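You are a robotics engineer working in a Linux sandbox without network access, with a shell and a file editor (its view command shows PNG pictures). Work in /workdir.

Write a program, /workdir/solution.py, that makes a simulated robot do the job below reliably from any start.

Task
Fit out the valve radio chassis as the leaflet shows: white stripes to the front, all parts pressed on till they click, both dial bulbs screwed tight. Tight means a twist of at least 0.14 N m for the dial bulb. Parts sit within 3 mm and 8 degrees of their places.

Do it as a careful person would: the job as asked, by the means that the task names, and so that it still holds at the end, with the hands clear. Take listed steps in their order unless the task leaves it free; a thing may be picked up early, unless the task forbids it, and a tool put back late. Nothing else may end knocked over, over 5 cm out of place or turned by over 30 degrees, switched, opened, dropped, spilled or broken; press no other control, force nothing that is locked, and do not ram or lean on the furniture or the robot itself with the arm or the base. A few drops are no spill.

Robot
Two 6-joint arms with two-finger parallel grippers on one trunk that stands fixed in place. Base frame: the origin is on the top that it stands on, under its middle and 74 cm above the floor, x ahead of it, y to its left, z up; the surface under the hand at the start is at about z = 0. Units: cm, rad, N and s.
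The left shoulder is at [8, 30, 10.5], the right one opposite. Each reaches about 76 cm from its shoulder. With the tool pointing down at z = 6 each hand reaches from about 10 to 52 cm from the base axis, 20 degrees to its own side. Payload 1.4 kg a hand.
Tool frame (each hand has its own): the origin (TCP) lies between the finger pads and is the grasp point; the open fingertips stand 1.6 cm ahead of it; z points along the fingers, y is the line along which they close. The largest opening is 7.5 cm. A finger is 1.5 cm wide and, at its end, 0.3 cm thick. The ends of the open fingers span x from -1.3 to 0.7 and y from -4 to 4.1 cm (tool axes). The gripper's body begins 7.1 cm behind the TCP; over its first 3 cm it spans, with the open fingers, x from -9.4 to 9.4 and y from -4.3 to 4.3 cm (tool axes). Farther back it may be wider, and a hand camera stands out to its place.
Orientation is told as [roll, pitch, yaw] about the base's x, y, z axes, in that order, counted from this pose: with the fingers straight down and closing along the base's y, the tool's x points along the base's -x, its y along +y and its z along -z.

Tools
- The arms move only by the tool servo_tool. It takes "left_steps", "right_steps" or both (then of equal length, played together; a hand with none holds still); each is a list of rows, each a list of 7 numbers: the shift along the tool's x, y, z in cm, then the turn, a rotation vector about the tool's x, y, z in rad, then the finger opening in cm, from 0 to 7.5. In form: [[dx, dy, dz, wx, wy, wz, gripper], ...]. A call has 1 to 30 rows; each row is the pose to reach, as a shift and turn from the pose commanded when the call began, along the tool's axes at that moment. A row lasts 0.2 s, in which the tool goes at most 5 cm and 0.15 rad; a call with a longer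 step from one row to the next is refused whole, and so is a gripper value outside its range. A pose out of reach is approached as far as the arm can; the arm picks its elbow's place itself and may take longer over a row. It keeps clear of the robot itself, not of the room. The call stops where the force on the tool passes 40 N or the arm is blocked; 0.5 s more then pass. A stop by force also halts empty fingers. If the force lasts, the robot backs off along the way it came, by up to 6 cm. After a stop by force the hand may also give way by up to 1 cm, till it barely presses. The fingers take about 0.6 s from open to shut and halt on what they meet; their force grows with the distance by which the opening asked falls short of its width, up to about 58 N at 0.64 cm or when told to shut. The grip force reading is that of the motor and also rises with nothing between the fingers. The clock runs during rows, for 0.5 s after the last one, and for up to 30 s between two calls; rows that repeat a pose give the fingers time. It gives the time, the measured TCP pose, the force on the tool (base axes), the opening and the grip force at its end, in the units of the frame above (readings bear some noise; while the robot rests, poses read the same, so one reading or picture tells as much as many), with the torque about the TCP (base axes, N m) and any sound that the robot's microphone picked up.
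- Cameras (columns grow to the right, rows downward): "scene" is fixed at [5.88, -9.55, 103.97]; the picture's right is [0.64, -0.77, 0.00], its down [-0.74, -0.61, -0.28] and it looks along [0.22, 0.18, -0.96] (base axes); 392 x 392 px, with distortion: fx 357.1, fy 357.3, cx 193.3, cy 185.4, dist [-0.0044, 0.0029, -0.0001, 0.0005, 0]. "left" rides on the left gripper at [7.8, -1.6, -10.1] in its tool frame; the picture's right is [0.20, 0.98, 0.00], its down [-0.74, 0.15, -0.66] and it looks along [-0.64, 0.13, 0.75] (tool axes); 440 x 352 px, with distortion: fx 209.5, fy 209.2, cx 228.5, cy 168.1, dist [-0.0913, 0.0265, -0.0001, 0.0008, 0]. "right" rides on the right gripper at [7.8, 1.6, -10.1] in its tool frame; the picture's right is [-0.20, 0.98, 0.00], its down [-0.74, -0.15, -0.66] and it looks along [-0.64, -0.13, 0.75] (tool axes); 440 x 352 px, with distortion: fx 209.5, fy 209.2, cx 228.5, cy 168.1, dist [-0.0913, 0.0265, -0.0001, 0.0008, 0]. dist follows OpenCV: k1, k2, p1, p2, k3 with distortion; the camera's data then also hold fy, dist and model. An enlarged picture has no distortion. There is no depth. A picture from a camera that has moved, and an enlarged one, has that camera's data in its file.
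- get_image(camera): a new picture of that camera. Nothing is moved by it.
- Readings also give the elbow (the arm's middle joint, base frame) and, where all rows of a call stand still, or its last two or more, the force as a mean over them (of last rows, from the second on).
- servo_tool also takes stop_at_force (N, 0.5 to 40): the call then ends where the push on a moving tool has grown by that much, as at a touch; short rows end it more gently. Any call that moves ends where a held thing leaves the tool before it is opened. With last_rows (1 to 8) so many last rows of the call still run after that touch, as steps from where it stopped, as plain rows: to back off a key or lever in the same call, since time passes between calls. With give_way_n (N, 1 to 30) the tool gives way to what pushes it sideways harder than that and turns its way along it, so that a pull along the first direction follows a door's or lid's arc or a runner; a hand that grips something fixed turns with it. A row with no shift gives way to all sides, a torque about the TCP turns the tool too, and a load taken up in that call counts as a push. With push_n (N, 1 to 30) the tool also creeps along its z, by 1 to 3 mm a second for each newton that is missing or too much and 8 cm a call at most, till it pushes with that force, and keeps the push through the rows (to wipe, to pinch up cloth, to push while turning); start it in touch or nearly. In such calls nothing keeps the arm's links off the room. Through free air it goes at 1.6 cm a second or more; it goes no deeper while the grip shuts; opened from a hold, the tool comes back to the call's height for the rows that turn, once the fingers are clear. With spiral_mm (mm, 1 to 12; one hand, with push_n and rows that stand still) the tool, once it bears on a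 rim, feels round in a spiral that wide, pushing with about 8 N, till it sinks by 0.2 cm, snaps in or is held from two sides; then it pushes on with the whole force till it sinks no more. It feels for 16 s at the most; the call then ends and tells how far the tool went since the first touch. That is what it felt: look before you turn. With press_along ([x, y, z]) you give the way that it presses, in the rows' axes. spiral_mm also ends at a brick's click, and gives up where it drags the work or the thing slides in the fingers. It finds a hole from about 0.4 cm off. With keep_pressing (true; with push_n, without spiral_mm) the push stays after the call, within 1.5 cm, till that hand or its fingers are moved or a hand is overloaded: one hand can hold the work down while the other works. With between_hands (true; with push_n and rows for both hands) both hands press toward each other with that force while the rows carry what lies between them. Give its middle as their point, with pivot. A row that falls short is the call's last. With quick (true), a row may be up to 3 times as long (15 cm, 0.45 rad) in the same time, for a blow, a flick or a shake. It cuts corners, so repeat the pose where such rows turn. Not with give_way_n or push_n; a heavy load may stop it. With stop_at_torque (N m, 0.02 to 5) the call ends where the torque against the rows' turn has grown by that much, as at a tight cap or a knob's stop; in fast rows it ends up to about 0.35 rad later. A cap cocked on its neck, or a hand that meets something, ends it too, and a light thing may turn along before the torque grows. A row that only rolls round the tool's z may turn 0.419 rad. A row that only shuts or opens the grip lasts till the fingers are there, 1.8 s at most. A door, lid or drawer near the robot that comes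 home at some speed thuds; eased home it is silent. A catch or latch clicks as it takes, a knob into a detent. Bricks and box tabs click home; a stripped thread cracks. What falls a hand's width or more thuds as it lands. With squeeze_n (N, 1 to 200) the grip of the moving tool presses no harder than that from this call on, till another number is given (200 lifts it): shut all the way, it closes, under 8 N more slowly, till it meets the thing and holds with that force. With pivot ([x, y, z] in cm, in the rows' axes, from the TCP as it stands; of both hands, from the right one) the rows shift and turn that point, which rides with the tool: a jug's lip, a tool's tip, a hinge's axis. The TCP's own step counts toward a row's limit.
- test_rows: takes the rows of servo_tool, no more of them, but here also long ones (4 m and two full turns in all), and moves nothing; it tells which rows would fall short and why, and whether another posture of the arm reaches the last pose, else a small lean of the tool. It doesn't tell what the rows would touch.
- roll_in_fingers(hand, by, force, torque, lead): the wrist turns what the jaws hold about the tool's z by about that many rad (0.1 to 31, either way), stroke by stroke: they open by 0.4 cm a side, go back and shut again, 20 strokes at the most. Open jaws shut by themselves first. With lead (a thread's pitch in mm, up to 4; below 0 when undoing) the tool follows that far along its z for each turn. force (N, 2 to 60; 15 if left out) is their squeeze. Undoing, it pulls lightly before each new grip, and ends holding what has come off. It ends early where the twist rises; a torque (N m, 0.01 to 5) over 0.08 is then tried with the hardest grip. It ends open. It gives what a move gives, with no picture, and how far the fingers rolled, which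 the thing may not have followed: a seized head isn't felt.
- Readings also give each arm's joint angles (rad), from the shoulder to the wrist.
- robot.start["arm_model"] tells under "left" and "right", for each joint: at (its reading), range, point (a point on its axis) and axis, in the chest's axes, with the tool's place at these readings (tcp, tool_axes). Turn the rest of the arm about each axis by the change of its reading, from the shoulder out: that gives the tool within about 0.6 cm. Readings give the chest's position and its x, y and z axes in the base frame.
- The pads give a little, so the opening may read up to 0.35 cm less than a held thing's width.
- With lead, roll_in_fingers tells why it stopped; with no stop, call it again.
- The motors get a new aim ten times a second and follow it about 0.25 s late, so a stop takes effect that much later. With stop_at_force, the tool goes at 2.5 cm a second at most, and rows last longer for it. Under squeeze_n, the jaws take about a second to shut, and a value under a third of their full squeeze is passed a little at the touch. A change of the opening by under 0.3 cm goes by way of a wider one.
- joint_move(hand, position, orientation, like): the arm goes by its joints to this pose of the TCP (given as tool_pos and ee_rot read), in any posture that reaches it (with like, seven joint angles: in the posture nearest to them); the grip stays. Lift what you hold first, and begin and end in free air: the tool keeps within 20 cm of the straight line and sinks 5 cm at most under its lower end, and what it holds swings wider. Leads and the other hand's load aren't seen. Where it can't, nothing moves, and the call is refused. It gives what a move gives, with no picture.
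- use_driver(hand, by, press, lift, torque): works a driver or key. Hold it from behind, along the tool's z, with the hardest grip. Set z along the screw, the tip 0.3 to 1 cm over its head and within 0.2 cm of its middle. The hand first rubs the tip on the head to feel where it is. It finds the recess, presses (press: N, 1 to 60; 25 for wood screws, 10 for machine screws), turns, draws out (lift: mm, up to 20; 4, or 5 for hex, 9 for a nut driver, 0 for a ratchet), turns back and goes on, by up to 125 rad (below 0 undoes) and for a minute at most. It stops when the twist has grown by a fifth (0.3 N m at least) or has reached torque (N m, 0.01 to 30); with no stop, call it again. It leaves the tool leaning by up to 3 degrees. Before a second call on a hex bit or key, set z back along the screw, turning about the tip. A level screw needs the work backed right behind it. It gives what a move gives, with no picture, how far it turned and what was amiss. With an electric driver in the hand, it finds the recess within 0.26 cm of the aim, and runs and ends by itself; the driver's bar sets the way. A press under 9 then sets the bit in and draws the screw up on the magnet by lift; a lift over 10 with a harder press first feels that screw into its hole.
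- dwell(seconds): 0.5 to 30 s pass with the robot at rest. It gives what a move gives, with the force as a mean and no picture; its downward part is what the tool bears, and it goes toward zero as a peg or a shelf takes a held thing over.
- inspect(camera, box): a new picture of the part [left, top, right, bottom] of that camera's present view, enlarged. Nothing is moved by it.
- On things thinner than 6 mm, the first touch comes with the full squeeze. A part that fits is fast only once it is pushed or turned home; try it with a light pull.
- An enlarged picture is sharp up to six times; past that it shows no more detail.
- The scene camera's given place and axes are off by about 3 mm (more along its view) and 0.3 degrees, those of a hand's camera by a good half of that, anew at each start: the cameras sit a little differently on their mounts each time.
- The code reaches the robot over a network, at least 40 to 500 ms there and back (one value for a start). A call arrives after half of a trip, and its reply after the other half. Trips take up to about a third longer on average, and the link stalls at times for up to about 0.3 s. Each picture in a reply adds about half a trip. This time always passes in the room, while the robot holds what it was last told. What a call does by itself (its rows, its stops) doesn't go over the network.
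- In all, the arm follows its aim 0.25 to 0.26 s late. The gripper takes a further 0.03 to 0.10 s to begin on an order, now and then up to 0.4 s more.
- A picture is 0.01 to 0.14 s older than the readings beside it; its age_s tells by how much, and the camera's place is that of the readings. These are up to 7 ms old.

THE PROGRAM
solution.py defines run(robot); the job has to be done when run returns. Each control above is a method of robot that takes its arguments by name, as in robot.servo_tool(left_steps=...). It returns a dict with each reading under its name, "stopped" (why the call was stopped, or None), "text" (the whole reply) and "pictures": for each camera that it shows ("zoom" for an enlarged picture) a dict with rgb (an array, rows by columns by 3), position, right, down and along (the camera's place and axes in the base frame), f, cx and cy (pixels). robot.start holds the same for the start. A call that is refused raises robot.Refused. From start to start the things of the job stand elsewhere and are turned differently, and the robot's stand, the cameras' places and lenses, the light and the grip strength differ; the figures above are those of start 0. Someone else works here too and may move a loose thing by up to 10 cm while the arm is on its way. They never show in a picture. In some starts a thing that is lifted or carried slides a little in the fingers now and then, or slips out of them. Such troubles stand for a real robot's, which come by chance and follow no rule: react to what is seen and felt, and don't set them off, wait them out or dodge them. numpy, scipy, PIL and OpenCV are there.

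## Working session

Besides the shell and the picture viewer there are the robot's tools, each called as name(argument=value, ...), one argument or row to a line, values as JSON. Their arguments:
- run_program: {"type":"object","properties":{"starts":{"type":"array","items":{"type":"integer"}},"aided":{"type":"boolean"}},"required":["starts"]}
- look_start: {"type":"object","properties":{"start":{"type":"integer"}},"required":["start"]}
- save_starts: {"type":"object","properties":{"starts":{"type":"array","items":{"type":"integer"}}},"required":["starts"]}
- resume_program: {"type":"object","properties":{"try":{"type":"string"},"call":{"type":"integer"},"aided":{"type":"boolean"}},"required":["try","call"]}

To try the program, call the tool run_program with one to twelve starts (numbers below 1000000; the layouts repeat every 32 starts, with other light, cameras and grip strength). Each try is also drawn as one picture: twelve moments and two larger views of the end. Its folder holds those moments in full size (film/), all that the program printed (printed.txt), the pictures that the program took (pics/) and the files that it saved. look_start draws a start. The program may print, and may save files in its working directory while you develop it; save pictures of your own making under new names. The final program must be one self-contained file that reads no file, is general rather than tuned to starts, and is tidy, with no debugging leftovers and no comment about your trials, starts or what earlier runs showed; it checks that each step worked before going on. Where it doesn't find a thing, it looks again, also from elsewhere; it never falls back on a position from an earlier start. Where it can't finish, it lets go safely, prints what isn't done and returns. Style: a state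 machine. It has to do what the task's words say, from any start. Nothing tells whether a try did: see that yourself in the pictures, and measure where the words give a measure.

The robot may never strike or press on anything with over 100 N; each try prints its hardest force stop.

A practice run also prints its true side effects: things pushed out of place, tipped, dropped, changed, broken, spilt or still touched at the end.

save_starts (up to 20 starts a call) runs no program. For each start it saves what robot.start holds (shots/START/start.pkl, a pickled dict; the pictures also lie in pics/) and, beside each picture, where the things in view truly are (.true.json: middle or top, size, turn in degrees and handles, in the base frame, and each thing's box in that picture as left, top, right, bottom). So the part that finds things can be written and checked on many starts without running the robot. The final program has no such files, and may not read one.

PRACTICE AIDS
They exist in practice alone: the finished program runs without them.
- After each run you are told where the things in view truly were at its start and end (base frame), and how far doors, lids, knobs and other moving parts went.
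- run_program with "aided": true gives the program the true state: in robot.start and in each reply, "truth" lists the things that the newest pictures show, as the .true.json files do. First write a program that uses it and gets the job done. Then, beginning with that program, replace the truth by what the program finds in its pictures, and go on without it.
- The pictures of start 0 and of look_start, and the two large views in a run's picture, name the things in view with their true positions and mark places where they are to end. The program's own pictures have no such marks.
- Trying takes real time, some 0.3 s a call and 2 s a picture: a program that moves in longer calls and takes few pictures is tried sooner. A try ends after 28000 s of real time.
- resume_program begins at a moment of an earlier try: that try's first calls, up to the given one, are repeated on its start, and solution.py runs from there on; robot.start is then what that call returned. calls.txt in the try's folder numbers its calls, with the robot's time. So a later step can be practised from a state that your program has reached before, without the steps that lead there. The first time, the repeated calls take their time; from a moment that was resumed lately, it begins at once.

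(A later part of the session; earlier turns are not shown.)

```bash
cd /workdir && cat src/g_plan.py src/d_arm.py exp/dbg.py build.sh
```

```text
# ---------------------------------------------------------------- how to take a part to its seat
LEANS = np.radians([0, 10, 20, 30, 40, 44, 48, 55, 70, 90, 110, 130])
FINGER_PLAY, STOP_COST = 0.9, 1.5
SLACK = np.r_[np.full(TIP_BALLS, 0.12), np.full(2 * len(FINGER_BALLS) - TIP_BALLS, 0.25), np.full(len(BODY_BALLS) + 9, 0.6)]


class Grips:
    """Tool poses on a kind of part. The exact ones come first; the rough ones only serve to fetch it from where it lies."""

    def __init__(self, kind):
        ways = [(lean, height, back) for lean in np.r_[LEANS, -LEANS[1:]] for height in kind.heights for back in kind.backs]
        count, period = len(kind.widths), len(kind.widths) // kind.turns
        way, azimuth = np.divmod(np.arange(len(ways) * count), count)
        lean, height, back = np.array(ways)[way].T
        exact = pose(rot_z(azimuth * 2 * np.pi / count) @ rot_y(-lean) @ TOOL_DOWN, np.outer(height, EZ)) @ pose(p=np.outer(-back, EZ))
        rough, widths, openings, costs = self.rough(kind)
        self.exact = np.arange(len(exact))
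        self.tools = np.concatenate([exact, rough])
        self.pinches = np.r_[np.outer(height, EZ), rough[:, :3, 3]]
        self.widths = np.r_[kind.widths[azimuth], widths]
        self.openings = np.r_[kind.widths[azimuth] + FINGER_PLAY, openings]
        self.costs = np.r_[0.3 * (back - kind.backs[0]), costs]
        # Grips that the part's symmetry makes alike share a key.
        self.keys = np.r_[way * period + azimuth % period, len(ways) * period + np.arange(len(rough))]

    @staticmethod
    def rough(kind, count=9000):
        rng = np.random.default_rng(0)
        centres, across, widths = (np.array(column)[np.arange(count) % len(column)] for column in zip(*kind.pinches))
        across = across * rng.choice([-1, 1], (count, 1))
        tilt, skew, cant, side = (rng.uniform(-1, 1, (4, count)) * [[1.0], [0.45], [0.15 if kind.turns == 2 else 0.4], [0.3]])
        back, play = rng.uniform(0.3, 1.35, count), rng.uniform(0.5, 2.0, count)
        upright = np.stack([np.cross(across, EX), across, np.tile(EX, (count, 1))], -1)
        R = upright @ rot(np.outer(cant, EX)) @ rot_z(skew) @ rot_y(tilt)
        tools = pose(R, centres) @ pose(p=np.c_[np.zeros(count), side, -back])
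        own = Room(placed(kind.bulk, pose(p=20 * EZ)))
        gaps = own.clearance(moved_balls(shifted(tools, 20 * EZ), fingers_at(widths + play))).min(-1)
        costs = 0.6 + 1.5 * np.abs(skew) + 0.4 * back + np.exp(-np.maximum(gaps, 0) / 0.2)
        return (column[gaps > 0.12] for column in (tools, widths, widths + play, costs))


grips_on = lru_cache(None)(Grips)


class Holds:
    """All the ways in which the hands can hold a part at some places with some of its grips, each with its cost."""

    def __init__(self, kind, places, among, rise, rooms):
        grips = grips_on(kind)
        ups = places[:, 2, :3].astype(np.float32)
        sideways, upward = (ups @ grips.tools[among, :3, axis].T.astype(np.float32) for axis in (1, 2))
        level = (np.abs(sideways) < 0.2) | (among >= len(grips.exact))
        pairs = np.argwhere(level & (upward < (-0.05 if len(places) == 1 else -0.55)))
        found = [np.zeros((0, 4))]
        for number, (arm, room) in enumerate(rooms.items()):
            for chunk in np.array_split(pairs, 1 + len(pairs) // 3000):
                place, grip = chunk[:, 0], among[chunk[:, 1]]
                tools = places[place] @ grips.tools[grip]
                near = inverse(arm.side, tools)[1] > -0.2
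                place, grip, tools = place[near], grip[near], tools[near]
                q, margin = arm.solve(tools)
                margin = np.minimum(margin, arm.solve(shifted(tools, rise * EZ))[1])
                place, grip, tools, q, margin = (column[margin > 0.025] for column in (place, grip, tools, q, margin))
                gap = (arm.clearance(room, q, grips.openings[grip], T=tools) - SLACK).min(-1)
                cost = (grips.costs[grip] + 0.9 * np.arccos(np.minimum(-tools[:, 2, 2], 1)) + 2 * np.abs(tools[:, 2, 1])
                        + 0.3 * np.abs(q[:, 4]) + 0.08 * np.abs(q[:, 5]) + np.exp(-margin / 0.08) + np.exp(-np.maximum(gap, -1) / 0.25))
                found.append(np.c_[place, grip, np.full(len(q), number), cost][gap > -0.25])
        found = np.vstack(found)
        self.place, self.grip, self.arm = found[:, :3].T.astype(int)
        self.places, self.cost = places, found[:, 3]
        self.key, self.key_count = 2 * grips.keys[self.grip] + self.arm, 2 * grips.keys.max() + 2

    def least_by_key(self, costs):
        least = np.full(self.key_count, np.inf)
        np.minimum.at(least, self.key, costs)
        return least

    def least_by_place(self, costs):
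        least = np.full(len(self.places), np.inf)
        np.minimum.at(least, self.place, costs)
        return least


def free_spots(part, bench, count=14):
    """Open places on the mat, handy for both arms if may be."""
    cells = bench.cells(2.5)
    cells = cells[(bench.level(cells) == 0) & (cells[:, 0] > -3)] * (1, 1, 0)
    size = max(part.kind.radius, (part.kind.top + part.kind.tail) / 2) + 1.5
    around = cells[:, None] + np.vstack([share * size * circle(12) for share in (0, 0.5, 1)]) + 1.2 * EZ
    cells = cells[Room(bench.bulk(part)).clearance(np.dstack([around, np.zeros(around.shape[:2])])).min(1) > 0.9]
    reach = np.array([np.linalg.norm(cells - base, axis=1) for base in ARM_BASE.values()])
    costs, spots = np.abs(reach - 34).min(0) + 0.3 * np.clip(reach.max(0) - 45, 0, 15), []
    while len(spots) < count and np.isfinite(costs.min(initial=np.inf)):
        spots.append(cells[np.argmin(costs)])
        costs[np.linalg.norm(cells - spots[-1], axis=1) < 5.5] = np.inf
    return np.array(spots).reshape(-1, 3)


def resting_places(part, bench):
    """Poses in which the part can be put down, and for each the plank in whose holes it then sits, if any."""
    kind, spots = part.kind, free_spots(part, bench)[:, None]
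    turns = pose(rot_z(np.arange(6) * np.pi / 3))[:6 if kind.turns == 1 else 1]
    places = list(shifted(kind.rests(True) @ turns, spots).reshape(-1, 4, 4)) if kind.stands else []
    if not part.upright():
        places += list(shifted(kind.rests(False), spots).reshape(-1, 4, 4))
    planks, room = [None] * len(places), Room(bench.bulk(part))
    for plank in (thing for thing in bench.furniture if thing.kind is kind.holes[0]):
        for T in plank.T @ pose(p=[(x, y, BOARD_TOP) for x, y in kind.holes[1]]):
            if room.clearance(moved_balls(shifted(T, 0.4 * EZ), np.c_[kind.radius * circle(8) + EZ, np.zeros(8)])).min() > 0.3:
                places, planks = places + list(T @ turns), planks + [plank] * len(turns)
    return np.array(places).reshape(-1, 4, 4), planks


class Plan:
    """Ways to take a part to its seat, at once or by putting it down between grips; with no seat, out of the way."""

    def __init__(self, part, seat, bench, rooms):
        self.part, self.seat, self.bench, self.rooms, self.arms = part, seat, bench, rooms, list(rooms)
        kind = part.kind
        self.grips = grips_on(kind)
        among = self.grips.exact if part.upright() else np.arange(len(self.grips.tools))
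        self.starts = Holds(kind, part.T[None], among, kind.tail + 0.4, rooms)
        self.seats = Holds(kind, np.reshape([] if seat is None else seat, (-1, 4, 4)), self.grips.exact, kind.rise + 0.4, rooms)
        self.stops, self.planks, self.stop_costs = None, [], None
        self.direct = bool(kind.stripe is None or part.stripe_seen)
        self.finishing = self.seats.least_by_key(self.seats.cost)
        self.costs = self.starts.cost + (self.finishing[self.starts.key] if self.direct else np.inf)
        if len(self.costs) and self.costs.min() > 3.5:
            self.costs = np.minimum(self.costs, self.starts.cost + self.weigh_stops()[self.starts.key])

    def weigh_stops(self):
        """For each way of holding: the least cost of going on by way of a stop."""
        kind, (places, self.planks) = self.part.kind, resting_places(self.part, self.bench)
        among = np.union1d(self.grips.exact, self.starts.grip[np.argsort(self.starts.cost)[:30]])
        stops = self.stops = Holds(kind, places, among, kind.tail + 0.4, self.rooms)
        direct = (places[stops.place, 2, 2] > 0.7) | (kind.stripe is None)
        stopping = np.full(stops.key_count, np.inf)
        for _ in range(3):
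            onward = np.minimum(np.where(direct, self.finishing[stops.key], np.inf), stopping[stops.key])
            value = stops.least_by_place(stops.cost + onward) if self.seat is not None else self.nuisance(places)
            self.stop_costs = stops.cost + STOP_COST + value[stops.place]
            stopping = stops.least_by_key(self.stop_costs)
        return stopping

    def nuisance(self, places):
        """How much the part would still be in the way at these places."""
        return 20 * np.exp(-np.linalg.norm(places[:, :2, 3] - self.part.T[:2, 3], axis=1) / 4) + 2 * (places[:, 2, 2] < 0.7)

    def picks(self):
        """The best ways to take hold of the part: arm and number of the grip."""
        order = np.argsort(self.costs)[:40]
        return [(self.arms[self.starts.arm[k]], self.starts.grip[k]) for k in order if np.isfinite(self.costs[k])]

    def goals(self, arm, grip):
        """The best poses to take the part to in this grip; each with whether it is the seat, and with its plank."""
        key, offers = 2 * self.grips.keys[grip] + self.arms.index(arm), []
        for holds in [self.seats] * self.direct + [self.stops] * (self.stops is not None):
            seated = holds is self.seats
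            costs = holds.cost if seated else self.stop_costs
            for k in np.flatnonzero((holds.key == key) & np.isfinite(costs)):
                T = holds.places[holds.place[k]] @ self.grips.tools[holds.grip[k]] @ inv(self.grips.tools[grip])
                offers.append((costs[k], T, seated, None if seated else self.planks[holds.place[k]]))
        return [offer[1:] for offer in sorted(offers, key=lambda offer: offer[0])[:12]]


# ---------------------------------------------------------------- keeping clear of things
class Room:
    """Boxes and cylinders over the table, to be kept clear of."""

    def __init__(self, bulk):
        self.poses = np.array([T for T, _, _ in bulk], np.float32)
        self.halves = np.array([half for _, half, _ in bulk], np.float32)
        self.round = np.array([is_round for _, _, is_round in bulk])
        self.extent = (np.abs(self.poses[:, :3, :3]) @ self.halves[:, :, None])[:, :, 0]

    def clearance(self, balls, most=3.0):
        """For balls (x, y, z, radius) of any leading shape: the room around each, up to so much."""
        flat = balls.reshape(-1, 4).astype(np.float32).T.copy()
        gaps = np.minimum(flat[2] - flat[3], most)
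        reach = flat[3] + most
        low, high = flat[:3] - reach, flat[:3] + reach
        starts, ends = self.poses[:, :3, 3] - self.extent, self.poses[:, :3, 3] + self.extent
        for k in np.flatnonzero((starts < high.max(1, initial=-999)).all(1) & (ends > low.min(1, initial=999)).all(1)):
            near = np.flatnonzero(((starts[k, :, None] < high) & (ends[k, :, None] > low)).all(0))
            out = np.abs(self.poses[k, :3, :3].T @ (flat[:3, near] - self.poses[k, :3, 3:]))
            if self.round[k]:
                out = np.array([np.hypot(out[0], out[1]), out[2]]) - self.halves[k, 1:, None]
            else:
                out -= self.halves[k, :, None]
            distance = np.linalg.norm(np.maximum(out, 0), axis=0) + np.minimum(out.max(0), 0)
            gaps[near] = np.minimum(gaps[near], distance - flat[3, near])
        return gaps.reshape(balls.shape[:-1])


def finger_balls():
    """One finger as balls; y counts outwards from its inner face."""
    balls = []
    for z, radius, count in ((1.42, 0.2, 3), (0.75, 0.32, 3), (-0.15, 0.48, 3), (-1.25, 0.68, 3), (-2.6, 0.95, 3)):
        for x in np.linspace(0.6 - 0.8 * radius, z - 2.15 + 1.2 * radius, count):
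            balls.append((x, radius, z, radius))
    return np.array(balls + [(x, 1.35, z, 1.4) for x, z in ((-0.6, -4.6), (-2.8, -4.6), (-5.0, -4.9), (-0.6, -6.4), (-8.0, -7.0))])


FINGER_BALLS = finger_balls()
TIP_BALLS = 18
BODY_BALLS = np.array([(x, y, -8.3, 1.6) for x in (-0.8, -4.4, -7.9) for y in (-2.9, 0, 2.9)]
                      + [(-4.4, 0, -11.5, 3.4), (-7.6, 0, -10.3, 2.1), (-4.4, 0, -16.6, 4.3)])
CAMERA_BALLS = np.array([(8.4, 1.7, -10.7, 2.2), (5.2, 1.1, -11.2, 1.3), (2.2, 0.6, -11.4, 1.3)])
CAMERA_MOUNT = {"left": pose(rot((-0.599, -0.488, 1.303)), (7.758, -1.606, -9.998)),
                "right": pose(rot((-0.515, -0.633, 1.690)), (7.762, 1.607, -10.069))}
FIELD = np.linspace(-1.4, 1.4, 57)
NO_LOAD = np.zeros((0, 4))


def fingers_at(opening):
    finger = FINGER_BALLS + np.multiply.outer(np.divide(opening, 2), [0, 1, 0, 0])[..., None, :]
    return np.stack([finger, finger * (1, -1, 1, 1)], -2).reshape(finger.shape[:-2] + (2 * len(FINGER_BALLS), 4))


def moved_balls(T, balls):
    centres = apply(T, balls[..., :3])
    return np.concatenate([centres, np.broadcast_to(balls[..., 3:], centres.shape[:-1] + (1,))], -1)


def dense(path, step=0.03):
    """A path of joint angles with no joint going farther than so much from point to point."""
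    path = np.asarray(path)
    counts = np.maximum(np.ceil(np.abs(np.diff(path[:, :6], axis=0)).max(1) / step), 1).astype(int)
    return np.vstack([a + (b - a) * np.arange(n)[:, None] / n for a, b, n in zip(path, path[1:], counts)] + [path[-1]])


def gripper_solids(opening):
    """What the gripper hides from its own camera, with a little to spare."""
    corners = np.array([(0.75, -0.12, 1.75), (-0.7, -0.12, 1.75), (0.75, 0.5, 1.75), (-0.7, 0.5, 1.75),
                        (0.85, -0.05, -5.6), (0.85, 3.0, -5.6), (-7.9, -0.05, -5.6), (-7.9, 3.0, -5.6)])
    fingers = [hull_planes((corners + (0, opening / 2, 0)) * (1, side, 1)) for side in (1, -1)]
    return Solids(fingers + [box_planes((-9.6, -6.5, -16), (1.0, 6.5, -5.5))])


# ---------------------------------------------------------------- one arm
STIFFNESS = np.array([80.0, 80.0, 80.0, 10.0, 10.0, 10.0])
FRICTION = np.array([5.0, 10.0, 9.0, 8.0, 7.0, 8.0]) * 1e-3
# How far the hand may truly lie from its readings, in six groups of six: the joints' zeros, their sag under the
# hand's weight, their errors that change with their angles, the stand, the camera's mount, and the rest.
ERROR_SIZES = np.array([(0.015, 0.03, 0.04, 0.045, 0.035, 0.035), (0.001, 0.03, 0.04, 0.045, 0.02, 0.005),
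                        (0.005, 0.05, 0.015, 0.01, 0.01, 0.003), (1.3, 0.8, 0.5, 0.01, 0.01, 0.02),
                        (0.12, 0.12, 0.15, 0.004, 0.004, 0.004), (0.045, 0.045, 0.045, 0.002, 0.002, 0.002)]).ravel()
JOINTS, STAND, MOUNT, REST = slice(0, 18), slice(18, 24), slice(24, 30), slice(30, 36)


class Mishap(Exception):
    """A move ended otherwise than it was meant to."""


class Arm:
    """Moves one arm, and learns from its camera where its hand truly is."""
< truncated lines 259-284 >
... self.snapped |= any(line.startswith("heard") and ("snap" in line or "click" in line) for line in reply["text"].splitlines())
        return reply

    def parked(self):
        return np.abs(self.joints - self.parking).max() < 0.1

    # where the hand is
    def error_terms(self, q):
        T, points, axes = arm_chain(self.side, q)
        levers = T[..., None, :3, 3] - 12 * T[..., None, :3, 2] - 4 * T[..., None, :3, 0] - points
        return np.stack([np.ones_like(q), (levers[..., 0] * axes[..., 1] - levers[..., 1] * axes[..., 0]) / 30, np.cos(q) - 0.7], -2)

    def joint_errors(self, q):
        return (self.errors[JOINTS].reshape(3, 6) * self.error_terms(q)).sum(-2)

    def ends(self):
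        base, stand, mount, rest = pose(p=ARM_BASE[self.side]), self.errors[STAND], self.errors[MOUNT], self.errors[REST]
        return nudged(base, stand) @ inv(base), nudged(np.eye(4), mount + rest)

    def hand(self, q=None):
        q = self.joints if q is None else q
        before, after = self.ends()
        return before @ forward(self.side, q + self.joint_errors(q)) @ after

    def solve(self, T):
        """The readings at which the hand truly has these poses, and how far they are inside its reach."""
        before, after = self.ends()
        true, margin = inverse(self.side, inv(before) @ T @ inv(after))
        q = true - self.joint_errors(true - self.joint_errors(true))
        return q, np.minimum(margin, np.minimum(q - JOINT_LOW, JOINT_HIGH - q).min(-1))

    def sensitivity(self, point):
        """How the errors shift and turn the hand, told about a point in the room."""
        T, J = self.hand(), jacobian(self.side, self.joints, point)
        own = lever(point - T[:3, 3]) @ np.kron(np.eye(2), T[:3, :3])
        return np.hstack([J * term for term in self.error_terms(self.joints)] + [lever(point - ARM_BASE[self.side]), own, own])

    def uncertainty(self, point):
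        G = self.sensitivity(point)
        return G @ self.doubt @ G.T

    def learn(self, fit, T, own=np.zeros((6, 6))):
        """Takes in that a thing at T, give or take its own covariance, was seen as the fit tells. Gives its likeliest pose."""
        G = -self.sensitivity(T[:3, 3])
        before = G @ self.doubt @ G.T + own
        weight, step = np.linalg.inv(before), difference(fit.T, T)
        gain = self.doubt @ G.T @ weight
        self.errors = self.errors + gain @ step
        self.doubt = self.doubt - gain @ (before - np.linalg.inv(weight + fit.information)) @ gain.T
        return nudged(T, own @ weight @ step)

    def distrust(self, share):
        """Gives up a share of what was learnt."""
        self.doubt = self.doubt + share * (np.diag(ERROR_SIZES ** 2) - self.doubt)

    def forget_locals(self):
        kept = np.ones(36)
        kept[REST] = 0.9 * np.exp(-np.abs(self.joints - self.last_look).sum() / 0.5)
        fresh = (1 - kept ** 2) * ERROR_SIZES ** 2
        fresh[STAND] += np.array([0.015, 0.015, 0, 0, 0, 0.0003]) ** 2
        self.errors, self.doubt = self.errors * kept, self.doubt * np.outer(kept, kept) + np.diag(fresh)
        self.last_look = self.joints

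    # pictures
    def look(self, points=None, size=None):
        """A picture, enlarged on some points with so much around them if they are given."""
        self.forget_locals()
        if points is None:
            picture = self.robot.get_image(camera=self.side)["pictures"][self.side]
        else:
            pixels, depth = self.aimed(self.lens).project(np.atleast_2d(points))
            rim = size * self.lens.focal[0] / np.maximum(depth, 3.0)[:, None]
            low, high, whole = (pixels - rim).min(0), (pixels + rim).max(0), self.lens.size
            span = whole * np.clip(((high - low) / whole).max(), 0.17, 0.99)
            corner = np.clip((low + high - span) / 2, 0, whole - span - 1)
            picture = self.robot.inspect(camera=self.side, box=[int(v) for v in (*corner, *(corner + span))])["pictures"]["zoom"]
        return self.aimed(View(picture))

    def aimed(self, view):
        T = self.hand()
        view.camera, view.blockers, view.gain = T @ CAMERA_MOUNT[self.side], gripper_solids(self.width).at(T), self.gain
        return view

    def sight(self, q, spots, near):
        """How well the camera would show spots (point and normal) from each posture, from 0 to 1."""
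        cameras, spots = (self.hand(q) @ CAMERA_MOUNT[self.side]).astype(np.float32), spots.astype(np.float32)
        rays = spots[:, :3] - cameras[:, None, :3, 3]
        local, distance = rays @ cameras[:, :3, :3], np.linalg.norm(rays, axis=-1)
        cells = (local[..., :2] / np.maximum(local[..., 2:], 0.1) + FIELD[-1]) / (FIELD[1] - FIELD[0])
        cells = np.clip(cells + 0.5, 0, len(FIELD) - 1).astype(np.int16)
        facing = np.clip(-(rays * spots[:, 3:6]).sum(-1) / distance / 0.4 - 0.85, 0, 1)
        return self.field[cells[..., 1], cells[..., 0]] * np.minimum(near / distance, 1) ** 2 * facing

    def free_field(self):
        """The directions in which the camera sees past the open fingers."""
        view = self.aimed(self.lens)
        points = apply(view.camera, 30 * np.stack(np.broadcast_arrays(FIELD, FIELD[:, None], 1.0), -1).reshape(-1, 3))
        return cv2.erode(view.shows(points, 10).reshape(len(FIELD), -1).astype(np.float32), np.ones((3, 3)))

    # room taken up
    def balls(self, q, opening, load=NO_LOAD, T=None):
        """The hand, what it holds and the arm as balls; the fingertips come first."""
        T = self.hand(q) if T is None else T
        _, points, axes = arm_chain(self.side, q)
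        links = [points[..., 4, :] - 4.0 * axes[..., 4, :], points[..., 3, :]]
        links += [points[..., 3, :] + s * (points[..., 2, :] - points[..., 3, :]) for s in (0.25, 0.5, 0.75, 1.0)]
        links = np.stack(links, -2)
        links = np.concatenate([links, np.full(links.shape[:-1] + (1,), 5.0)], -1)
        return np.concatenate([moved_balls(T, fingers_at(opening)), moved_balls(T, np.vstack([self.fixed_balls, load])), links], -2)

    def clearance(self, room, q, opening, load=NO_LOAD, T=None):
        balls = self.balls(q, opening, load, T)
        gaps = room.clearance(balls)
        points, hand = arm_chain(self.side, q)[1], balls[..., :-4, :]
        for a, b, radius in ((0, 1, 4.6), (1, 2, 3.7)):
            start, span = points[..., a:a + 1, :], points[..., b:b + 1, :] - points[..., a:a + 1, :]
            share = np.clip(((hand[..., :3] - start) * span).sum(-1) / (span * span).sum(-1), 0, 1)
            distance = np.linalg.norm(hand[..., :3] - start - share[..., None] * span, axis=-1)
            gaps[..., :-4] = np.minimum(gaps[..., :-4], distance - hand[..., 3] - radius)
        return gaps

    def bulk(self, q):
        """This arm as something for the other one to keep clear of."""
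        points = arm_chain(self.side, q)[1]
        upper = [np.r_[points[1] + s * (points[2] - points[1]), 5.0] for s in (0, 0.25, 0.5, 0.75)]
        balls = np.vstack([self.balls(q, 7.5)[2 * len(FINGER_BALLS) - 8:], upper, np.r_[self.hand(q)[:3, 3], 4.0]])
        return [post_at(x, y, r + 2, z - r - 2, z + r + 2) for x, y, z, r in balls] + [post_at(*points[0, :2], 7.0, 0, 12)]

    # moving
    def play(self, aims, opening=None, **options):
        """Sends joint aims as rows."""
        self.opening = self.opening if opening is None else float(np.clip(opening, 0, 7.5))
        aims = np.clip(np.atleast_2d(aims), JOINT_LOW + 0.002, JOINT_HIGH - 0.002)
        for first in range(0, len(aims), 30):
            steps = inv(forward(self.side, self.aim)) @ forward(self.side, aims[first:first + 30])
            rows = np.c_[steps[:, :3, 3], rotvec(steps[:, :3, :3]), np.full(len(steps), self.opening)]
            self.aim = aims[first:first + 30][-1]
            reply = self.read(self.robot.servo_tool(**{self.side + "_steps": rows.tolist()}, **options))
            if reply["stopped"]:
                self.aim, self.aim_known = self.joints.copy(), False
                raise Mishap(reply["stopped"])

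    def follow(self, path, speed=1.0, opening=None, rest=0, **options):
        """Goes from the present aim through the joint aims of a path, starting and ending gently."""
        path = np.vstack([self.aim, np.clip(path, JOINT_LOW + 0.002, JOINT_HIGH - 0.002)])
        path = dense(np.c_[path, np.r_[np.ravel(speed)[0], np.broadcast_to(speed, len(path) - 1)]])
        path, speed = path[:, :6], path[1:, 6]
        T = forward(self.side, path)
        shifts = np.linalg.norm(np.diff(T[:, :3, 3], axis=0), axis=1)
        turns = np.linalg.norm(rotvec(T[1:, :3, :3] @ np.swapaxes(T[:-1, :3, :3], 1, 2)), axis=1)
        lengths = np.max([shifts / 4.7, turns / 0.14, np.abs(np.diff(path, axis=0)).max(1) / 0.2], axis=0) / speed
        marks = np.r_[0, np.cumsum(lengths + 1e-9)]
        count = int(np.ceil(marks[-1] + min(marks[-1], 2.0)))
        pace = np.minimum(np.minimum(np.arange(1, count + 1), np.arange(count, 0, -1)) / 3, 1.0)
        pace = pace if marks[-1] <= pace.sum() else np.ones(count)
        times = np.cumsum(pace) / pace.sum() * marks[-1]
        aims = np.array([np.interp(times, marks, column) for column in path.T]).T
        self.play(np.vstack([aims] + [aims[-1]] * rest), opening, **options)

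    def renew_aim(self):
        """In free air: makes the robot's aim and the one reckoned with here the same again."""
        q = np.clip(self.joints, JOINT_LOW + 0.03, JOINT_HIGH - 0.03)
        T = forward(self.side, q)
        angles = Rotation.from_matrix(T[:3, :3] @ TOOL_DOWN).as_euler("xyz")
        try:
            self.read(self.robot.joint_move(hand=self.side, position=T[:3, 3].tolist(), orientation=angles.tolist()))
        except self.robot.Refused:
            return
        self.aim, self.aim_known = q, True

    def miss(self, q, point):
        """How far a point that rides with the hand, and the hand's turn, are from where they would be at q."""
        gap = jacobian(self.side, self.joints, point) @ (q - self.joints)
        return np.linalg.norm(gap[:3]), np.linalg.norm(gap[3:])

    def settle(self, T, point=None, within=0.1, tries=4):
        """Works off what friction leaves between the hand and a pose close by."""
        q = self.solve(T)[0]
        point = T[:3, 3] if point is None else point
        for _ in range(tries):
            shift, turn = self.miss(q, point)
            if shift < within and turn < 0.2 * within:
                return
            lead = np.clip(self.aim - self.joints - 0.3 * (q - self.joints), -3 * FRICTION, 3 * FRICTION)
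            self.follow([q + np.where(np.abs(q - self.joints) > 2 * FRICTION, 0.8 * FRICTION * np.sign(q - self.joints), lead)], 0.6)

    def leading(self, path, pushes, point):
        """Aims that lead a path of readings by the joints' friction and by pushes downwards."""
        lead, aims = np.clip(self.aim - self.joints, -1.5 * FRICTION, 1.5 * FRICTION), []
        for before, q, push in zip(path, path[1:], pushes):
            lead = lead + (FRICTION * np.sign(q - before) - lead) * np.clip(np.abs(q - before) / 0.002 - 0.3, 0, 0.6)
            aims.append(q + lead + self.give(q, point, push))
        return aims

    def glide(self, path, speed, push=0.0, point=None, rest=0):
        """Follows a path of readings closely, with a push downwards that grows along it."""
        self.follow(self.leading(path, push * np.linspace(0, 1, len(path))[1:] ** 2, point), speed, rest=rest)

    def trace(self, path, push, point):
        """Follows a path of readings closely, a row to each point, pushing downwards all the way."""
        self.play(self.leading(path, np.full(len(path), push), point))

    def give(self, q, point, push):
        """How far the soft joints give way when a point on the hand pushes down so hard."""
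        return jacobian(self.side, q, point)[2] * -push / 100 / STIFFNESS

    def grip(self, opening, squeeze=200):
        self.play([self.aim] * 3, opening, squeeze_n=squeeze)


# ---- development logging
import pickle,time
np.set_printoptions(precision=2,suppress=True,linewidth=190)
OUT=open('out.txt','w',buffering=1); LOGF=open('log.pk','wb'); NOW=dict(clock=0,n=0,state='',view=None,truth=None,call=0)
def say(*a): print(*a,file=OUT)
def dump(**d): pickle.dump(d,LOGF); LOGF.flush()
def deg(d): return np.asarray(d)*[1,1,1,57.3,57.3,57.3]
def snapshot(f):
    b=f.bench
    return dict(chassis=b.chassis,furniture=[(FURNITURE.index(t.kind),t.T) for t in b.furniture],parts=[(t.kind.name,t.T,t.seat is not None) for t in b.parts],
                arms=[dict(errors=a.errors,doubt=a.doubt,joints=a.joints,gain=a.gain,width=a.width) for a in f.arms])
def flush_view():
    if NOW['view']:
        v,d=NOW['view']; NOW['view']=None
        dump(name=d.pop('state'),png=cv2.imencode('.png',v.rgb)[1],camera=v.camera,focal=v.focal,centre=v.centre,dist=v.dist,blockers=v.blockers.bodies,gain=v.gain,**d)
class Spy:
    def __init__(s,robot): s.robot=robot; s.start=robot.start; s.Refused=robot.Refused
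    def __getattr__(s,name):
        def call(**kw):
            flush_view(); r=getattr(s.robot,name)(**kw); NOW['call']+=1; NOW['clock']=r.get('clock',NOW['clock'])
            if name in('get_image','inspect'): NOW['truth']=r.get('truth')
            extra=[l for l in r['text'].split('\n') if l.startswith(('heard','stopped'))]
            if extra: say('      !',NOW['clock'],extra)
            return r
        return call
_look=Arm.look
def look(s,*a,**k):
    v=_look(s,*a,**k); NOW['n']+=1; NOW['view']=(v,dict(state=NOW['state'],n=NOW['n'],side=s.side,joints=s.joints,truth=NOW['truth'],fits=[])); return v
Arm.look=look
_learn=Arm.learn
def learn(s,fit,T,*a):
    say('      learn %.2f n%d s%.1f'%(fit.score,fit.count,fit.surprise),deg(difference(fit.T,T))); return _learn(s,fit,T,*a)
Arm.learn=learn
_route=route
def route(arm,room,goal,*a):
    r=_route(arm,room,goal,*a)
    if r is None: say('      no route',arm.side,arm.joints,goal); dump(name='noroute',side=arm.side,joints=arm.joints,goal=goal,args=a,errors=arm.errors,room=room.__dict__)
    return r
_sc=Fitter.sight_chassis
def sc(s,*a,**k):
    r=_sc(s,*a,**k)
    if not r: say('      chassis not seen, view',NOW['n'])
    return r
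Fitter.sight_chassis=sc
def spy_state(name):
    f=getattr(Fitter,name)
    def g(s):
        NOW['state']=name; task=getattr(s,'task',None)
        say('%s %s t%.0f call %d view %d cpu %.0f'%(name.upper(),task.kind.name if task else '',NOW['clock'],NOW['call'],NOW['n'],time.process_time()))
        if name in('choose','finish','search'): flush_view(); dump(name='snap',state=name,call=NOW['call'],**snapshot(s))
        try: return f(s)
        except Exception as e: say('   ##',repr(e)); raise
    setattr(Fitter,name,g)
for st in State:
    if hasattr(Fitter,st.name.lower()): spy_state(st.name.lower())
def run(robot):
    try: Fitter(Spy(robot)).run()
    finally: flush_view()
cd /workdir; cat src/[a-h]_*.py exp/dbg.py "$@" > solution.py
```

```bash
cd /workdir && cat src/f_bench.py src/e_paths.py; sed -n 88,122p src/d_arm.py
```

```text
# ---------------------------------------------------------------- what is known of the bench
TRUNK = [post_at(0, 0, 5.2, 0, 8), post_at(0, 0, 3.5, 0, 90)]
ARM_PLATES = [block_at(base - (4.0, 10.0, 0), base + (4.0, 10.0, 0.4)) for base in ARM_BASE.values()]
ROBOT_SOLIDS = Solids([hull_planes(np.vstack([r * circle(8) + (x, y, z) for z in (0, top)]))
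                       for x, y, r, top in ((0, 0, 5.2, 8), (0, 0, 2.5, 90), (6, 30, 4.5, 14), (6, -30, 4.5, 14))])


class Thing:
    def __init__(self, kind, T):
        self.kind, self.T, self.fitted, self.stripe_seen = kind, T, False, False

    def middle(self):
        return apply(self.T, self.kind.middle)

    def upright(self):
        return self.T[2, 2] > 0.8

    def ends(self):
        return apply(self.T, [(0, 0, -self.kind.tail), (0, 0, self.kind.top)])


class Bench:
    def __init__(self):
        self.chassis, self.furniture, self.parts, self.mistakes, self.surveyed = None, [], [], [], False

    def things(self, skip=None):
        return [thing for thing in self.furniture + self.parts if thing is not skip]

    def bulk(self, skip=None):
        bulk = TRUNK + ARM_PLATES + [piece for thing in self.things(skip) for piece in placed(thing.kind.bulk, thing.T)]
        if not self.surveyed:
            bulk.append(block_at((-40, -120, -20), (90, 120, 13)))
        if self.chassis is None:
            return bulk + [block_at((50, -120, 0), (90, 120, 30))]
        if not self.furniture:
            bulk += [piece for kind in FURNITURE for piece in placed(kind.bulk, self.chassis @ kind.usual)]
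        beyond = [block_at((42, -120, 0), (60, 120, 90)), block_at((-16, -110, 0), (20, -51, 6)), block_at((-25, 42, 0), (42, 90, 3.0))]
        return bulk + placed(CHASSIS_BULK + beyond, self.chassis)

    def solids(self, skip=None, chassis=True):
        solids = ROBOT_SOLIDS + CHASSIS.solids.at(self.chassis) if chassis and self.chassis is not None else ROBOT_SOLIDS
        return Solids(solids.bodies + [body for thing in self.things(skip) for body in thing.kind.shape.solids.at(thing.T).bodies])

    def level(self, points, rim=0.0):
        """The height of the ground at these points, with the tops taken so much wider than they are."""
        heights = np.zeros(len(points))
        for T, (length, width, z) in [(self.chassis, (10.4, 16.4, DECK))] + [(f.T, f.kind.top) for f in self.furniture if f.kind.top]:
            heights[(np.abs(apply(inv(T), points)[:, :2]) < (length + rim, width + rim)).all(1)] = z
        return heights

    def within(self, points):
        """Whether points lie on the part of the mat where the kit is laid out."""
        x, y = apply(inv(self.chassis), points)[:, :2].T
        return (points[:, 0] > -9) & (x < 41) & (y > -53) & (y < 39)

    def cells(self, step):
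        """Points all over the open bench."""
        cells = apply(self.chassis, grid(-40, 40, -51, 38, step, 1.0))
        cells[:, 2] += self.level(cells)
        taken = Room(TRUNK + [post_at(*base[:2], 6.0, 0, 14) for base in ARM_BASE.values()]
                     + [piece for f in FURNITURE[:2] for piece in placed([block_at((0, -21, 0), (30, 21, 9))], self.chassis @ f.usual)])
        return cells[self.within(cells) & (taken.clearance(np.c_[cells, np.zeros(len(cells))]) > 0)]

    def free_for(self, kind, poses):
        """Whether such a part could be at these poses: nothing else is there, nor was it looked for there in vain."""
        bulk = TRUNK + placed(CHASSIS_BULK, self.chassis) + [piece for other in self.things() for piece in placed(other.kind.bulk, other.T)]
        bulk += [post_at(x, y, 1.5, 0, 20) for other, (x, y, _) in self.mistakes if other is kind]
        return Room(bulk).clearance(moved_balls(poses, np.array([(0, 0, kind.top / 2, 0.0)])))[:, 0] > 0.3

    def missing(self, kind):
        return KIT.count(kind) - sum(part.kind is kind for part in self.parts)


# ---------------------------------------------------------------- finding things in pictures
def seek_chassis(view):
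    """The best match for the chassis anywhere before the robot."""
    places = grid(12, 44, -44, 60, 8)
    places = places[view.shows(places + DECK * EZ)]
    if not len(places):
        return Fit(np.eye(4))
    scale = view.focal[0] / np.linalg.norm(places - view.camera[:3, 3], axis=1).mean()
    guesses = [pose(rot_z(yaw), place) for place in places for yaw in (-0.15, -0.05, 0.05, 0.15)]
    fit = search_shape(CHASSIS, guesses, view, spread((9, 9, 0.3), (0.01, 0.01, 0.2)), np.clip(5 * scale, 15, 35), level=DECK, tries=6)
    fit.T = pose(rot_z(np.arctan2(fit.T[1, 0], fit.T[0, 0])), fit.T[:3, 3] * (1, 1, 0))
    return fit


def seek_furniture(kind, views, bench):
    """Where a piece of furniture stands: first by its colours, then by its edges."""
    T, rng, blockers = bench.chassis @ kind.usual, np.random.default_rng(0), bench.solids()
    seen = [view.spot_matches(kind.shape.spots, T[None], blockers)[1].sum() for view in views]
    views = [views[k] for k in np.argsort(seen)[::-1][:8]]
    for size in (4.0, 2.0, 1.0, 0.5):
        steps = np.vstack([np.zeros(3), size * rng.normal(size=(250, 3))])
        poses = T @ pose(rot_z(0.02 * steps[:, 2]), steps * (1, 1, 0))
        matches, weights = np.concatenate([view.spot_matches(kind.shape.spots, poses, Solids()) for view in views], -1)
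        T = poses[np.argmax((matches * weights).sum(1) / (weights.sum(1) + 10))]
    return fit_shape(kind.shape, T, views, spread((0.7, 0.7, 0.01), (0.001, 0.001, 0.02)), (8, 5, 3, 2), blockers, count=200).T


def white_balance(views, bench):
    """The gains at which one camera shows the mat in its usual colour."""
    cells, blockers = bench.cells(2), bench.solids()
    cells = cells[bench.level(cells) == 0] * (1, 1, 0)
    colours = np.vstack([sample(view.rgb, view.project(cells)[0][None])[0][view.shows(cells, 4, blockers)] for view in views])
    ratios = colours / (colours.mean(1, keepdims=True) + 1) - np.array(MAT) / np.mean(MAT)
    colours = colours[np.abs(ratios).max(1) < 0.1]
    return (MAT / np.median(colours, 0)).astype(np.float32) if len(colours) > 30 else np.ones(3, np.float32)


def hunches(kind, view, bench, blockers, rests):
    """Poses at which a picture has the colours of such a part: for each of a few places, the likeliest ways to lie."""
    pixels = 2.0 * np.argwhere(view.paint(kind.colour)[::2, ::2] > 0.45)[:, ::-1]
    poses, ways = [np.zeros((0, 4, 4))], [np.zeros(0)]
    for way, (level, upright) in enumerate(rests if len(pixels) else []):
        rest = kind.rests(upright)
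        height = level + apply(rest[0], kind.middle)[2]
        points = np.unique(np.rint(view.on_level(pixels, height) / 0.5), axis=0) * 0.5 * (1, 1, 0) + height * EZ
        points = points[bench.within(points)]
        points = points[(bench.level(points, 0.5) == min(level, DECK)) | (bench.level(points, -0.5) == min(level, DECK))]
        points = points[::len(points) // 1500 + 1]
        points = points[view.shows(points, 4, blockers)]
        points = points[::len(points) * len(rest) // 5000 + 1] * (1, 1, 0) + level * EZ
        poses.append(shifted(rest, points[:, None]).reshape(-1, 4, 4))
        ways.append(np.tile(100 * way + np.arange(len(rest)) // 4, len(points)))
    poses, ways, chosen = np.concatenate(poses), np.concatenate(ways), []
    if len(poses):
        scores = colour_share(kind, poses, [view])
        centres = apply(poses, kind.middle)[:, 0]
        for _ in range(KIT.count(kind) + 2):
            near = np.flatnonzero((np.linalg.norm(centres - centres[np.argmax(scores)], axis=1) < 3.0) & (scores > 0.2))
            order = near[np.argsort(-scores[near])]
            chosen += list(poses[order[np.sort(np.unique(ways[order], return_index=True)[1])[:6]]])
            scores[near] = 0
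    return chosen


def colour_share(kind, poses, views, blockers=None):
    """For each pose: how far the pictures have the part's colours there, and others round about."""
    total, seen = 0.0, 1.0
    size = np.hypot(kind.radius, max(kind.middle[2], kind.top - kind.middle[2])) + 0.5
    for view in views:
        matches, weights = view.spot_matches(kind.shape.spots, poses, blockers)
        centres, depth = view.project(apply(poses, kind.middle)[:, 0])
        ring = centres[:, None] + (size * view.focal[0] / np.maximum(depth, 1))[:, None, None] * circle(12)[:, :2]
        halo = sample(view.paint(kind.colour), ring).mean(1, keepdims=True)
        total, seen = total + ((matches - 0.7 * halo) * weights).sum(1), seen + weights.sum(1)
    return total / seen


def resting(T, shift, tilt=0.02):
    """The covariance of a part that rests on something, known to so many centimetres."""
    turn = 0.3 * shift if abs(T[2, 2]) < 0.9 else 0.6 * shift
    return spread((shift, shift, 0.1 + 3 * tilt), (tilt, tilt, turn))


def appraise(kind, fit, view, blockers):
    """Makes a fit's score count the part's colours too; tells what share of it is in sight."""
    matches, weights = view.spot_matches(kind.shape.spots, fit.T[None], blockers)
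    facing = view.facing(kind.shape.spots, fit.T[None])
    fit.score *= min(1.3 * (matches * weights).sum() / (weights.sum() + 0.3), 1.0)
    return weights.sum() / (facing[facing > 0.2].sum() + 1e-6)


def confirm(kind, T, views, blockers):
    """Fits a part to the pictures that show it best, and scores how far they bear it out."""
    middle = apply(T, kind.middle)
    views = [view for view in views if view.shows(middle[None], 12, blockers)[0]]
    views = sorted(views, key=lambda view: np.linalg.norm(view.camera[:3, 3] - middle) ** 2 / (view.camera[2, 3] - middle[2]))
    steps, weights, scores = [np.zeros(6)], [0.3], [1e-3]
    for view in views[:3]:
        fit = fit_shape(kind.shape, T, [view], resting(T, 0.5, 0.02 if T[2, 2] > 0.9 else 0.06), (5, 3, 2), blockers, count=150)
        weights.append(appraise(kind, fit, view, blockers) ** 2)
        steps.append(difference(fit.T, T))
        scores.append(fit.score)
        if sum(weights) > 0.9 and max(scores) < 0.05:
            break
    return Fit(nudged(T, np.average(steps, 0, np.multiply(weights, np.square(scores)))), score=np.average(scores, 0, weights))


def candidates(kind, views, bench, anywhere):
    """Fits of a kind of part to the pictures, where such parts are usually laid out or anywhere."""
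    blockers, (plank, rests) = bench.solids(), USUAL[kind]
    if anywhere:
        rests = [(level, upright) for level in (0.0, BOARD_TOP, DECK, SOCKET_TOP) for upright in (True, False)[kind.holes[0] is BOARD:]]
    guesses = [T for thing in bench.furniture if thing.kind in (plank, kind.holes[0]) for T in thing.T @ pose(p=SLOTS)]
    guesses = np.array(guesses + [T for view in views for T in hunches(kind, view, bench, blockers, rests)]).reshape(-1, 4, 4)
    if not len(guesses):
        return []
    shares, middles = colour_share(kind, guesses, views, blockers), apply(guesses, kind.middle)[:, 0]
    shares[~bench.free_for(kind, guesses)] = -1
    found, wanted = [], bench.missing(kind)
    while shares.max() > 0.05 and len(found) < wanted + 4 and sum(fit.score > 0.3 for fit in found) < wanted:
        near = np.flatnonzero(np.linalg.norm(middles - middles[np.argmax(shares)], axis=1) < 3.0)
        tried = []
        for T in guesses[near[np.argsort(-shares[near])]]:
            if len(tried) < 4 and all(abs(T[2, 3] - U[2, 3]) > 0.3 or T[:3, 2] @ U[:3, 2] < 0.8 for U in tried):
                tried.append(T)
        found.append(max((confirm(kind, T, views, blockers) for T in tried), key=lambda fit: fit.score))
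        shares[near] = -1
    return found


def seek_parts(views, bench, anywhere=False, least=0.13):
    """Adds to the bench the missing parts that the pictures show; kinds that look alike compete for a place."""
    for group in ALIKE:
        found = [(kind, fit) for kind in filter(bench.missing, group) for fit in candidates(kind, views, bench, anywhere)]
        for kind, fit in sorted(found, key=lambda pair: -pair[1].score):
            if fit.score > least and bench.missing(kind) and bench.free_for(kind, fit.T[None])[0]:
                bench.parts.append(Thing(kind, fit.T))


def levelled(kind, T):
    """The same pose of a lying part, turned about its axis as its symmetry allows till its x points down."""
    if T[2, 2] > 0.8:
        return T
    turn = np.arctan2(-T[2, 1], -T[2, 0])
    return T @ pose(rot_z(np.pi * np.rint(turn / np.pi) if kind.turns == 2 else turn))


def locate(part, view, blockers, doubt):
    """Finds a part in a close picture: as it is thought to lie or, failing that, in any other way about there."""
    kind, T, fits = part.kind, part.T, []
    reach = min(1.6 * view.focal[0] / np.linalg.norm(part.middle() - view.camera[:3, 3]), 90)
    spot = part.middle() * (1, 1, 0) + max(part.ends()[:, 2].min() - (0 if part.upright() else kind.lying[2, 3]), 0) * EZ
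    turned = [T] if part.upright() else list(shifted(pose(rot_z(np.arange(24) * np.pi / 12)) @ shifted(T, -part.middle()), part.middle()))
    for guesses, tilt in ((turned, 0.02), (turned + list(shifted(kind.rests(not part.upright()), spot)), 0.2)):
        fits.append(search_shape(kind.shape, guesses, view, doubt + resting(T, 0.8, tilt), reach, blockers, tries=4, count=300))
        appraise(kind, fits[-1], view, blockers)
        if fits[-1].score > 0.35:
            break
    return max(fits, key=lambda fit: fit.score)


def stripe_turn(part, view, blockers):
    """By how much the stripe of a standing part is turned from where it is thought to be; None if it doesn't show."""
    turns = np.arange(120) * np.pi / 60
    poses, spots = part.T @ pose(rot_z(turns)), part.kind.stripe
    points = apply(poses, spots[:, :3])
    seen = view.shows(points.reshape(-1, 3), 4, blockers).reshape(len(turns), -1) & (view.facing(spots, poses) > 0.2)
    white = (sample(view.rgb, view.project(points)[0]) * view.gain).min(-1)
    steps = white - np.maximum(np.roll(white, 7, 0), np.roll(white, -7, 0))
    votes = np.where(seen.sum(1) >= 2, np.where(seen, steps, np.inf).min(1), 0)
    votes = sum(np.roll(votes, k) for k in (-1, 0, 1)) / 3
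    return turns[np.argmax(votes)] if votes.max() > 30 else None


# ---------------------------------------------------------------- ways through the room
TRAVEL_GAP, TRAVEL_HEIGHT = 1.5, 6.0
JOINT_COSTS = np.array([1.0, 1.0, 0.8, 0.6, 0.6, 0.4])


def ladder(arm, q, pivot):
    """Joint angles that raise a point of the hand step by step, the hand leaning out as little as its wrist allows."""
    T = arm.hand(q)
    point = apply(T, pivot)
    out = np.array([np.cos(q[0]), np.sin(q[0]), 0])
    leans, shifts = (g.ravel() for g in np.meshgrid(np.arange(0, 1.3, 0.03), [0, 1.5, 4, 8, -1.5, -4, -8]))
    leaning = pose(rot(np.outer(leans, np.cross(out, EZ))), point + np.outer(shifts, out)) @ shifted(T, -point)
    rungs = [q]
    for height in np.arange(1.0, 25.0, 1.5):
        options, margins = arm.solve(shifted(leaning, height * EZ))
        costs = np.where((margins > 0.02) & (np.abs(options - rungs[-1]).max(1) < 0.6), leans + 0.15 * np.abs(shifts), np.inf)
        if np.isinf(costs.min()):
            break
        rungs.append(options[np.argmin(costs)])
    return np.array(rungs)


def way_out(arm, room, q, opening):
    """The rungs that raise the hand from around a thing till it is clear, open or shut; and the least room on the way."""
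    rungs = ladder(arm, q, np.zeros(3))
    narrow, shut, wide = (arm.clearance(room, rungs, width).min(-1) for width in (opening, 0.0, 7.5))
    clear = np.minimum(np.minimum(shut, wide), 1.2)
    count = max(np.argmax(clear) + 1, 3)
    return rungs[:count], min(narrow[1:count].min(initial=9), clear.max() - 0.6)


def route(arm, room, goal, opening, load=NO_LOAD):
    """A clear path of joint angles from where the arm is to a goal, with a speed for each point; None if there is none."""
    def gaps(path):
        return arm.clearance(room, path, opening, load).min(-1)

    def lowest(path):
        balls = arm.balls(path, opening, load)
        return (balls[..., 2] - balls[..., 3]).min(-1)

    held = moved_balls(arm.hand(), load)
    pivot = load[np.argmin(held[:, 2]), :3] if len(load) else np.zeros(3)
    up, down = ladder(arm, arm.joints, pivot), ladder(arm, goal, pivot)
    rng = np.random.default_rng(0)
    for extra in (0, 60, 200):
        shares = rng.uniform(-0.1, 1.1, (extra + 12, 6))
        shares[:12] = np.repeat(np.linspace(0, 1, 4), 3)[:, None]
        vias = arm.joints + shares * (goal - arm.joints)
        vias[:, 1:4] = np.tile([(-0.3, 1.7, 0.9), (-0.5, 1.5, 1.2), (0.1, 1.2, 0.9)], (len(vias) // 3 + 1, 1))[:len(vias)]
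        vias[12:] = np.clip(vias[12:] + rng.normal(0, 0.35, (extra, 6)), JOINT_LOW + 0.1, JOINT_HIGH - 0.1)
        nodes = np.vstack([up, down, vias])
        room_at, height = gaps(nodes), lowest(nodes)
        lengths = np.linalg.norm((nodes[:, None] - nodes) * JOINT_COSTS, axis=2)
        tools = forward(arm.side, nodes)[:, :3, 3]
        short = (np.linalg.norm(tools[:, None] - tools, axis=2) < 6) & (lengths < 0.3)
        wanted = TRAVEL_GAP if extra < 200 else 0.5
        free = (room_at >= wanted) & (height >= TRAVEL_HEIGHT)
        needs = np.where(short, np.minimum(np.minimum.outer(room_at, room_at) - 0.1, wanted), wanted)
        usable = np.outer(free, free) | (short & (needs > 0))
        for first, count in ((0, len(up)), (len(up), len(down))):
            k = np.arange(first, first + count - 1)
            needs[k, k + 1] = needs[k + 1, k] = min(room_at[first] - 0.15, 0.15)
            usable[k, k + 1] = usable[k + 1, k] = True
        lengths = np.where(usable, lengths + 0.01 + 0.3 * lengths * np.exp(-np.minimum.outer(room_at, room_at)), 0)
        checked = set()
        for _ in range(80):
            cost, previous = dijkstra(lengths, indices=len(up), return_predecessors=True)
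            if np.isinf(cost[0]):
                break
            way = [0]
            while way[-1] != len(up):
                way.append(previous[way[-1]])
            for a, b in zip(way, way[1:]):
                if (a, b) not in checked:
                    between = dense(nodes[[a, b]])
                    if gaps(between).min() < needs[a, b] or (not short[a, b] and free[a] and lowest(between).min() < TRAVEL_HEIGHT - 1):
                        lengths[a, b] = lengths[b, a] = 0
                        break
                    checked.add((a, b))
            else:
                path = dense(nodes[way])[1:]
                return path, np.clip(gaps(path) / 2.5, 0.25, 1.0)
    return None
class Mishap(Exception):
    """A move ended otherwise than it was meant to."""


class Arm:
    """Moves one arm, and learns from its camera where its hand truly is."""

    def __init__(self, robot, side):
        self.robot, self.side = robot, side
        self.errors, self.doubt, self.snapped = np.zeros(36), np.diag(ERROR_SIZES ** 2), False
        self.parking = np.array([1.1 if side == "left" else -1.0, -0.5, 1.5, 1.0, 0, 0])
        self.read(robot.start)
        self.aim, self.aim_known = self.joints.copy(), False
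        self.opening, self.last_look = 7.5, self.joints
        self.lens, self.gain = View(robot.start["pictures"][side]), np.ones(3, np.float32)
        self.fixed_balls = np.vstack([BODY_BALLS, CAMERA_BALLS * (1, -1 if side == "left" else 1, 1, 1)])
        self.field = self.free_field()
        q = np.random.default_rng(0).uniform((-2.3, -0.9, 0.3, 0.4, -0.9, -1.9), (2.3, 1.0, 2.7, 1.48, 0.9, 1.9), (14000, 6))
        T = forward(side, q)
        self.lookouts = q[(np.abs(T[:, 2, 3] - 24) < 9) & (T[:, 2, 2] < -0.6) & (T[:, 0, 3] > 0)]
        self.novelty = np.ones(len(self.lookouts))

    def read(self, reply):
        q = joints_from_reading(self.side, reply[self.side + "_joint angles"])
        weights = np.repeat([100.0, 1500.0], 3)
        gap = difference(pose_from_reading(self.side, reply), forward(self.side, q)) * weights
        rows = np.vstack([jacobian(self.side, q) * weights[:, None], 2000 * np.eye(6)])
        self.joints = q + np.linalg.lstsq(rows, np.r_[gap, np.zeros(6)], rcond=None)[0]
        self.width = reply[self.side + "_gripper_width"]
        self.force = np.array(reply.get(self.side + "_mean force", reply[self.side + "_force"]))
        self.twist = reply[self.side + "_torque"][2]
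        self.snapped |= any(line.startswith("heard") and ("snap" in line or "click" in line) for line in reply["text"].splitlines())
        return reply

    def parked(self):
```

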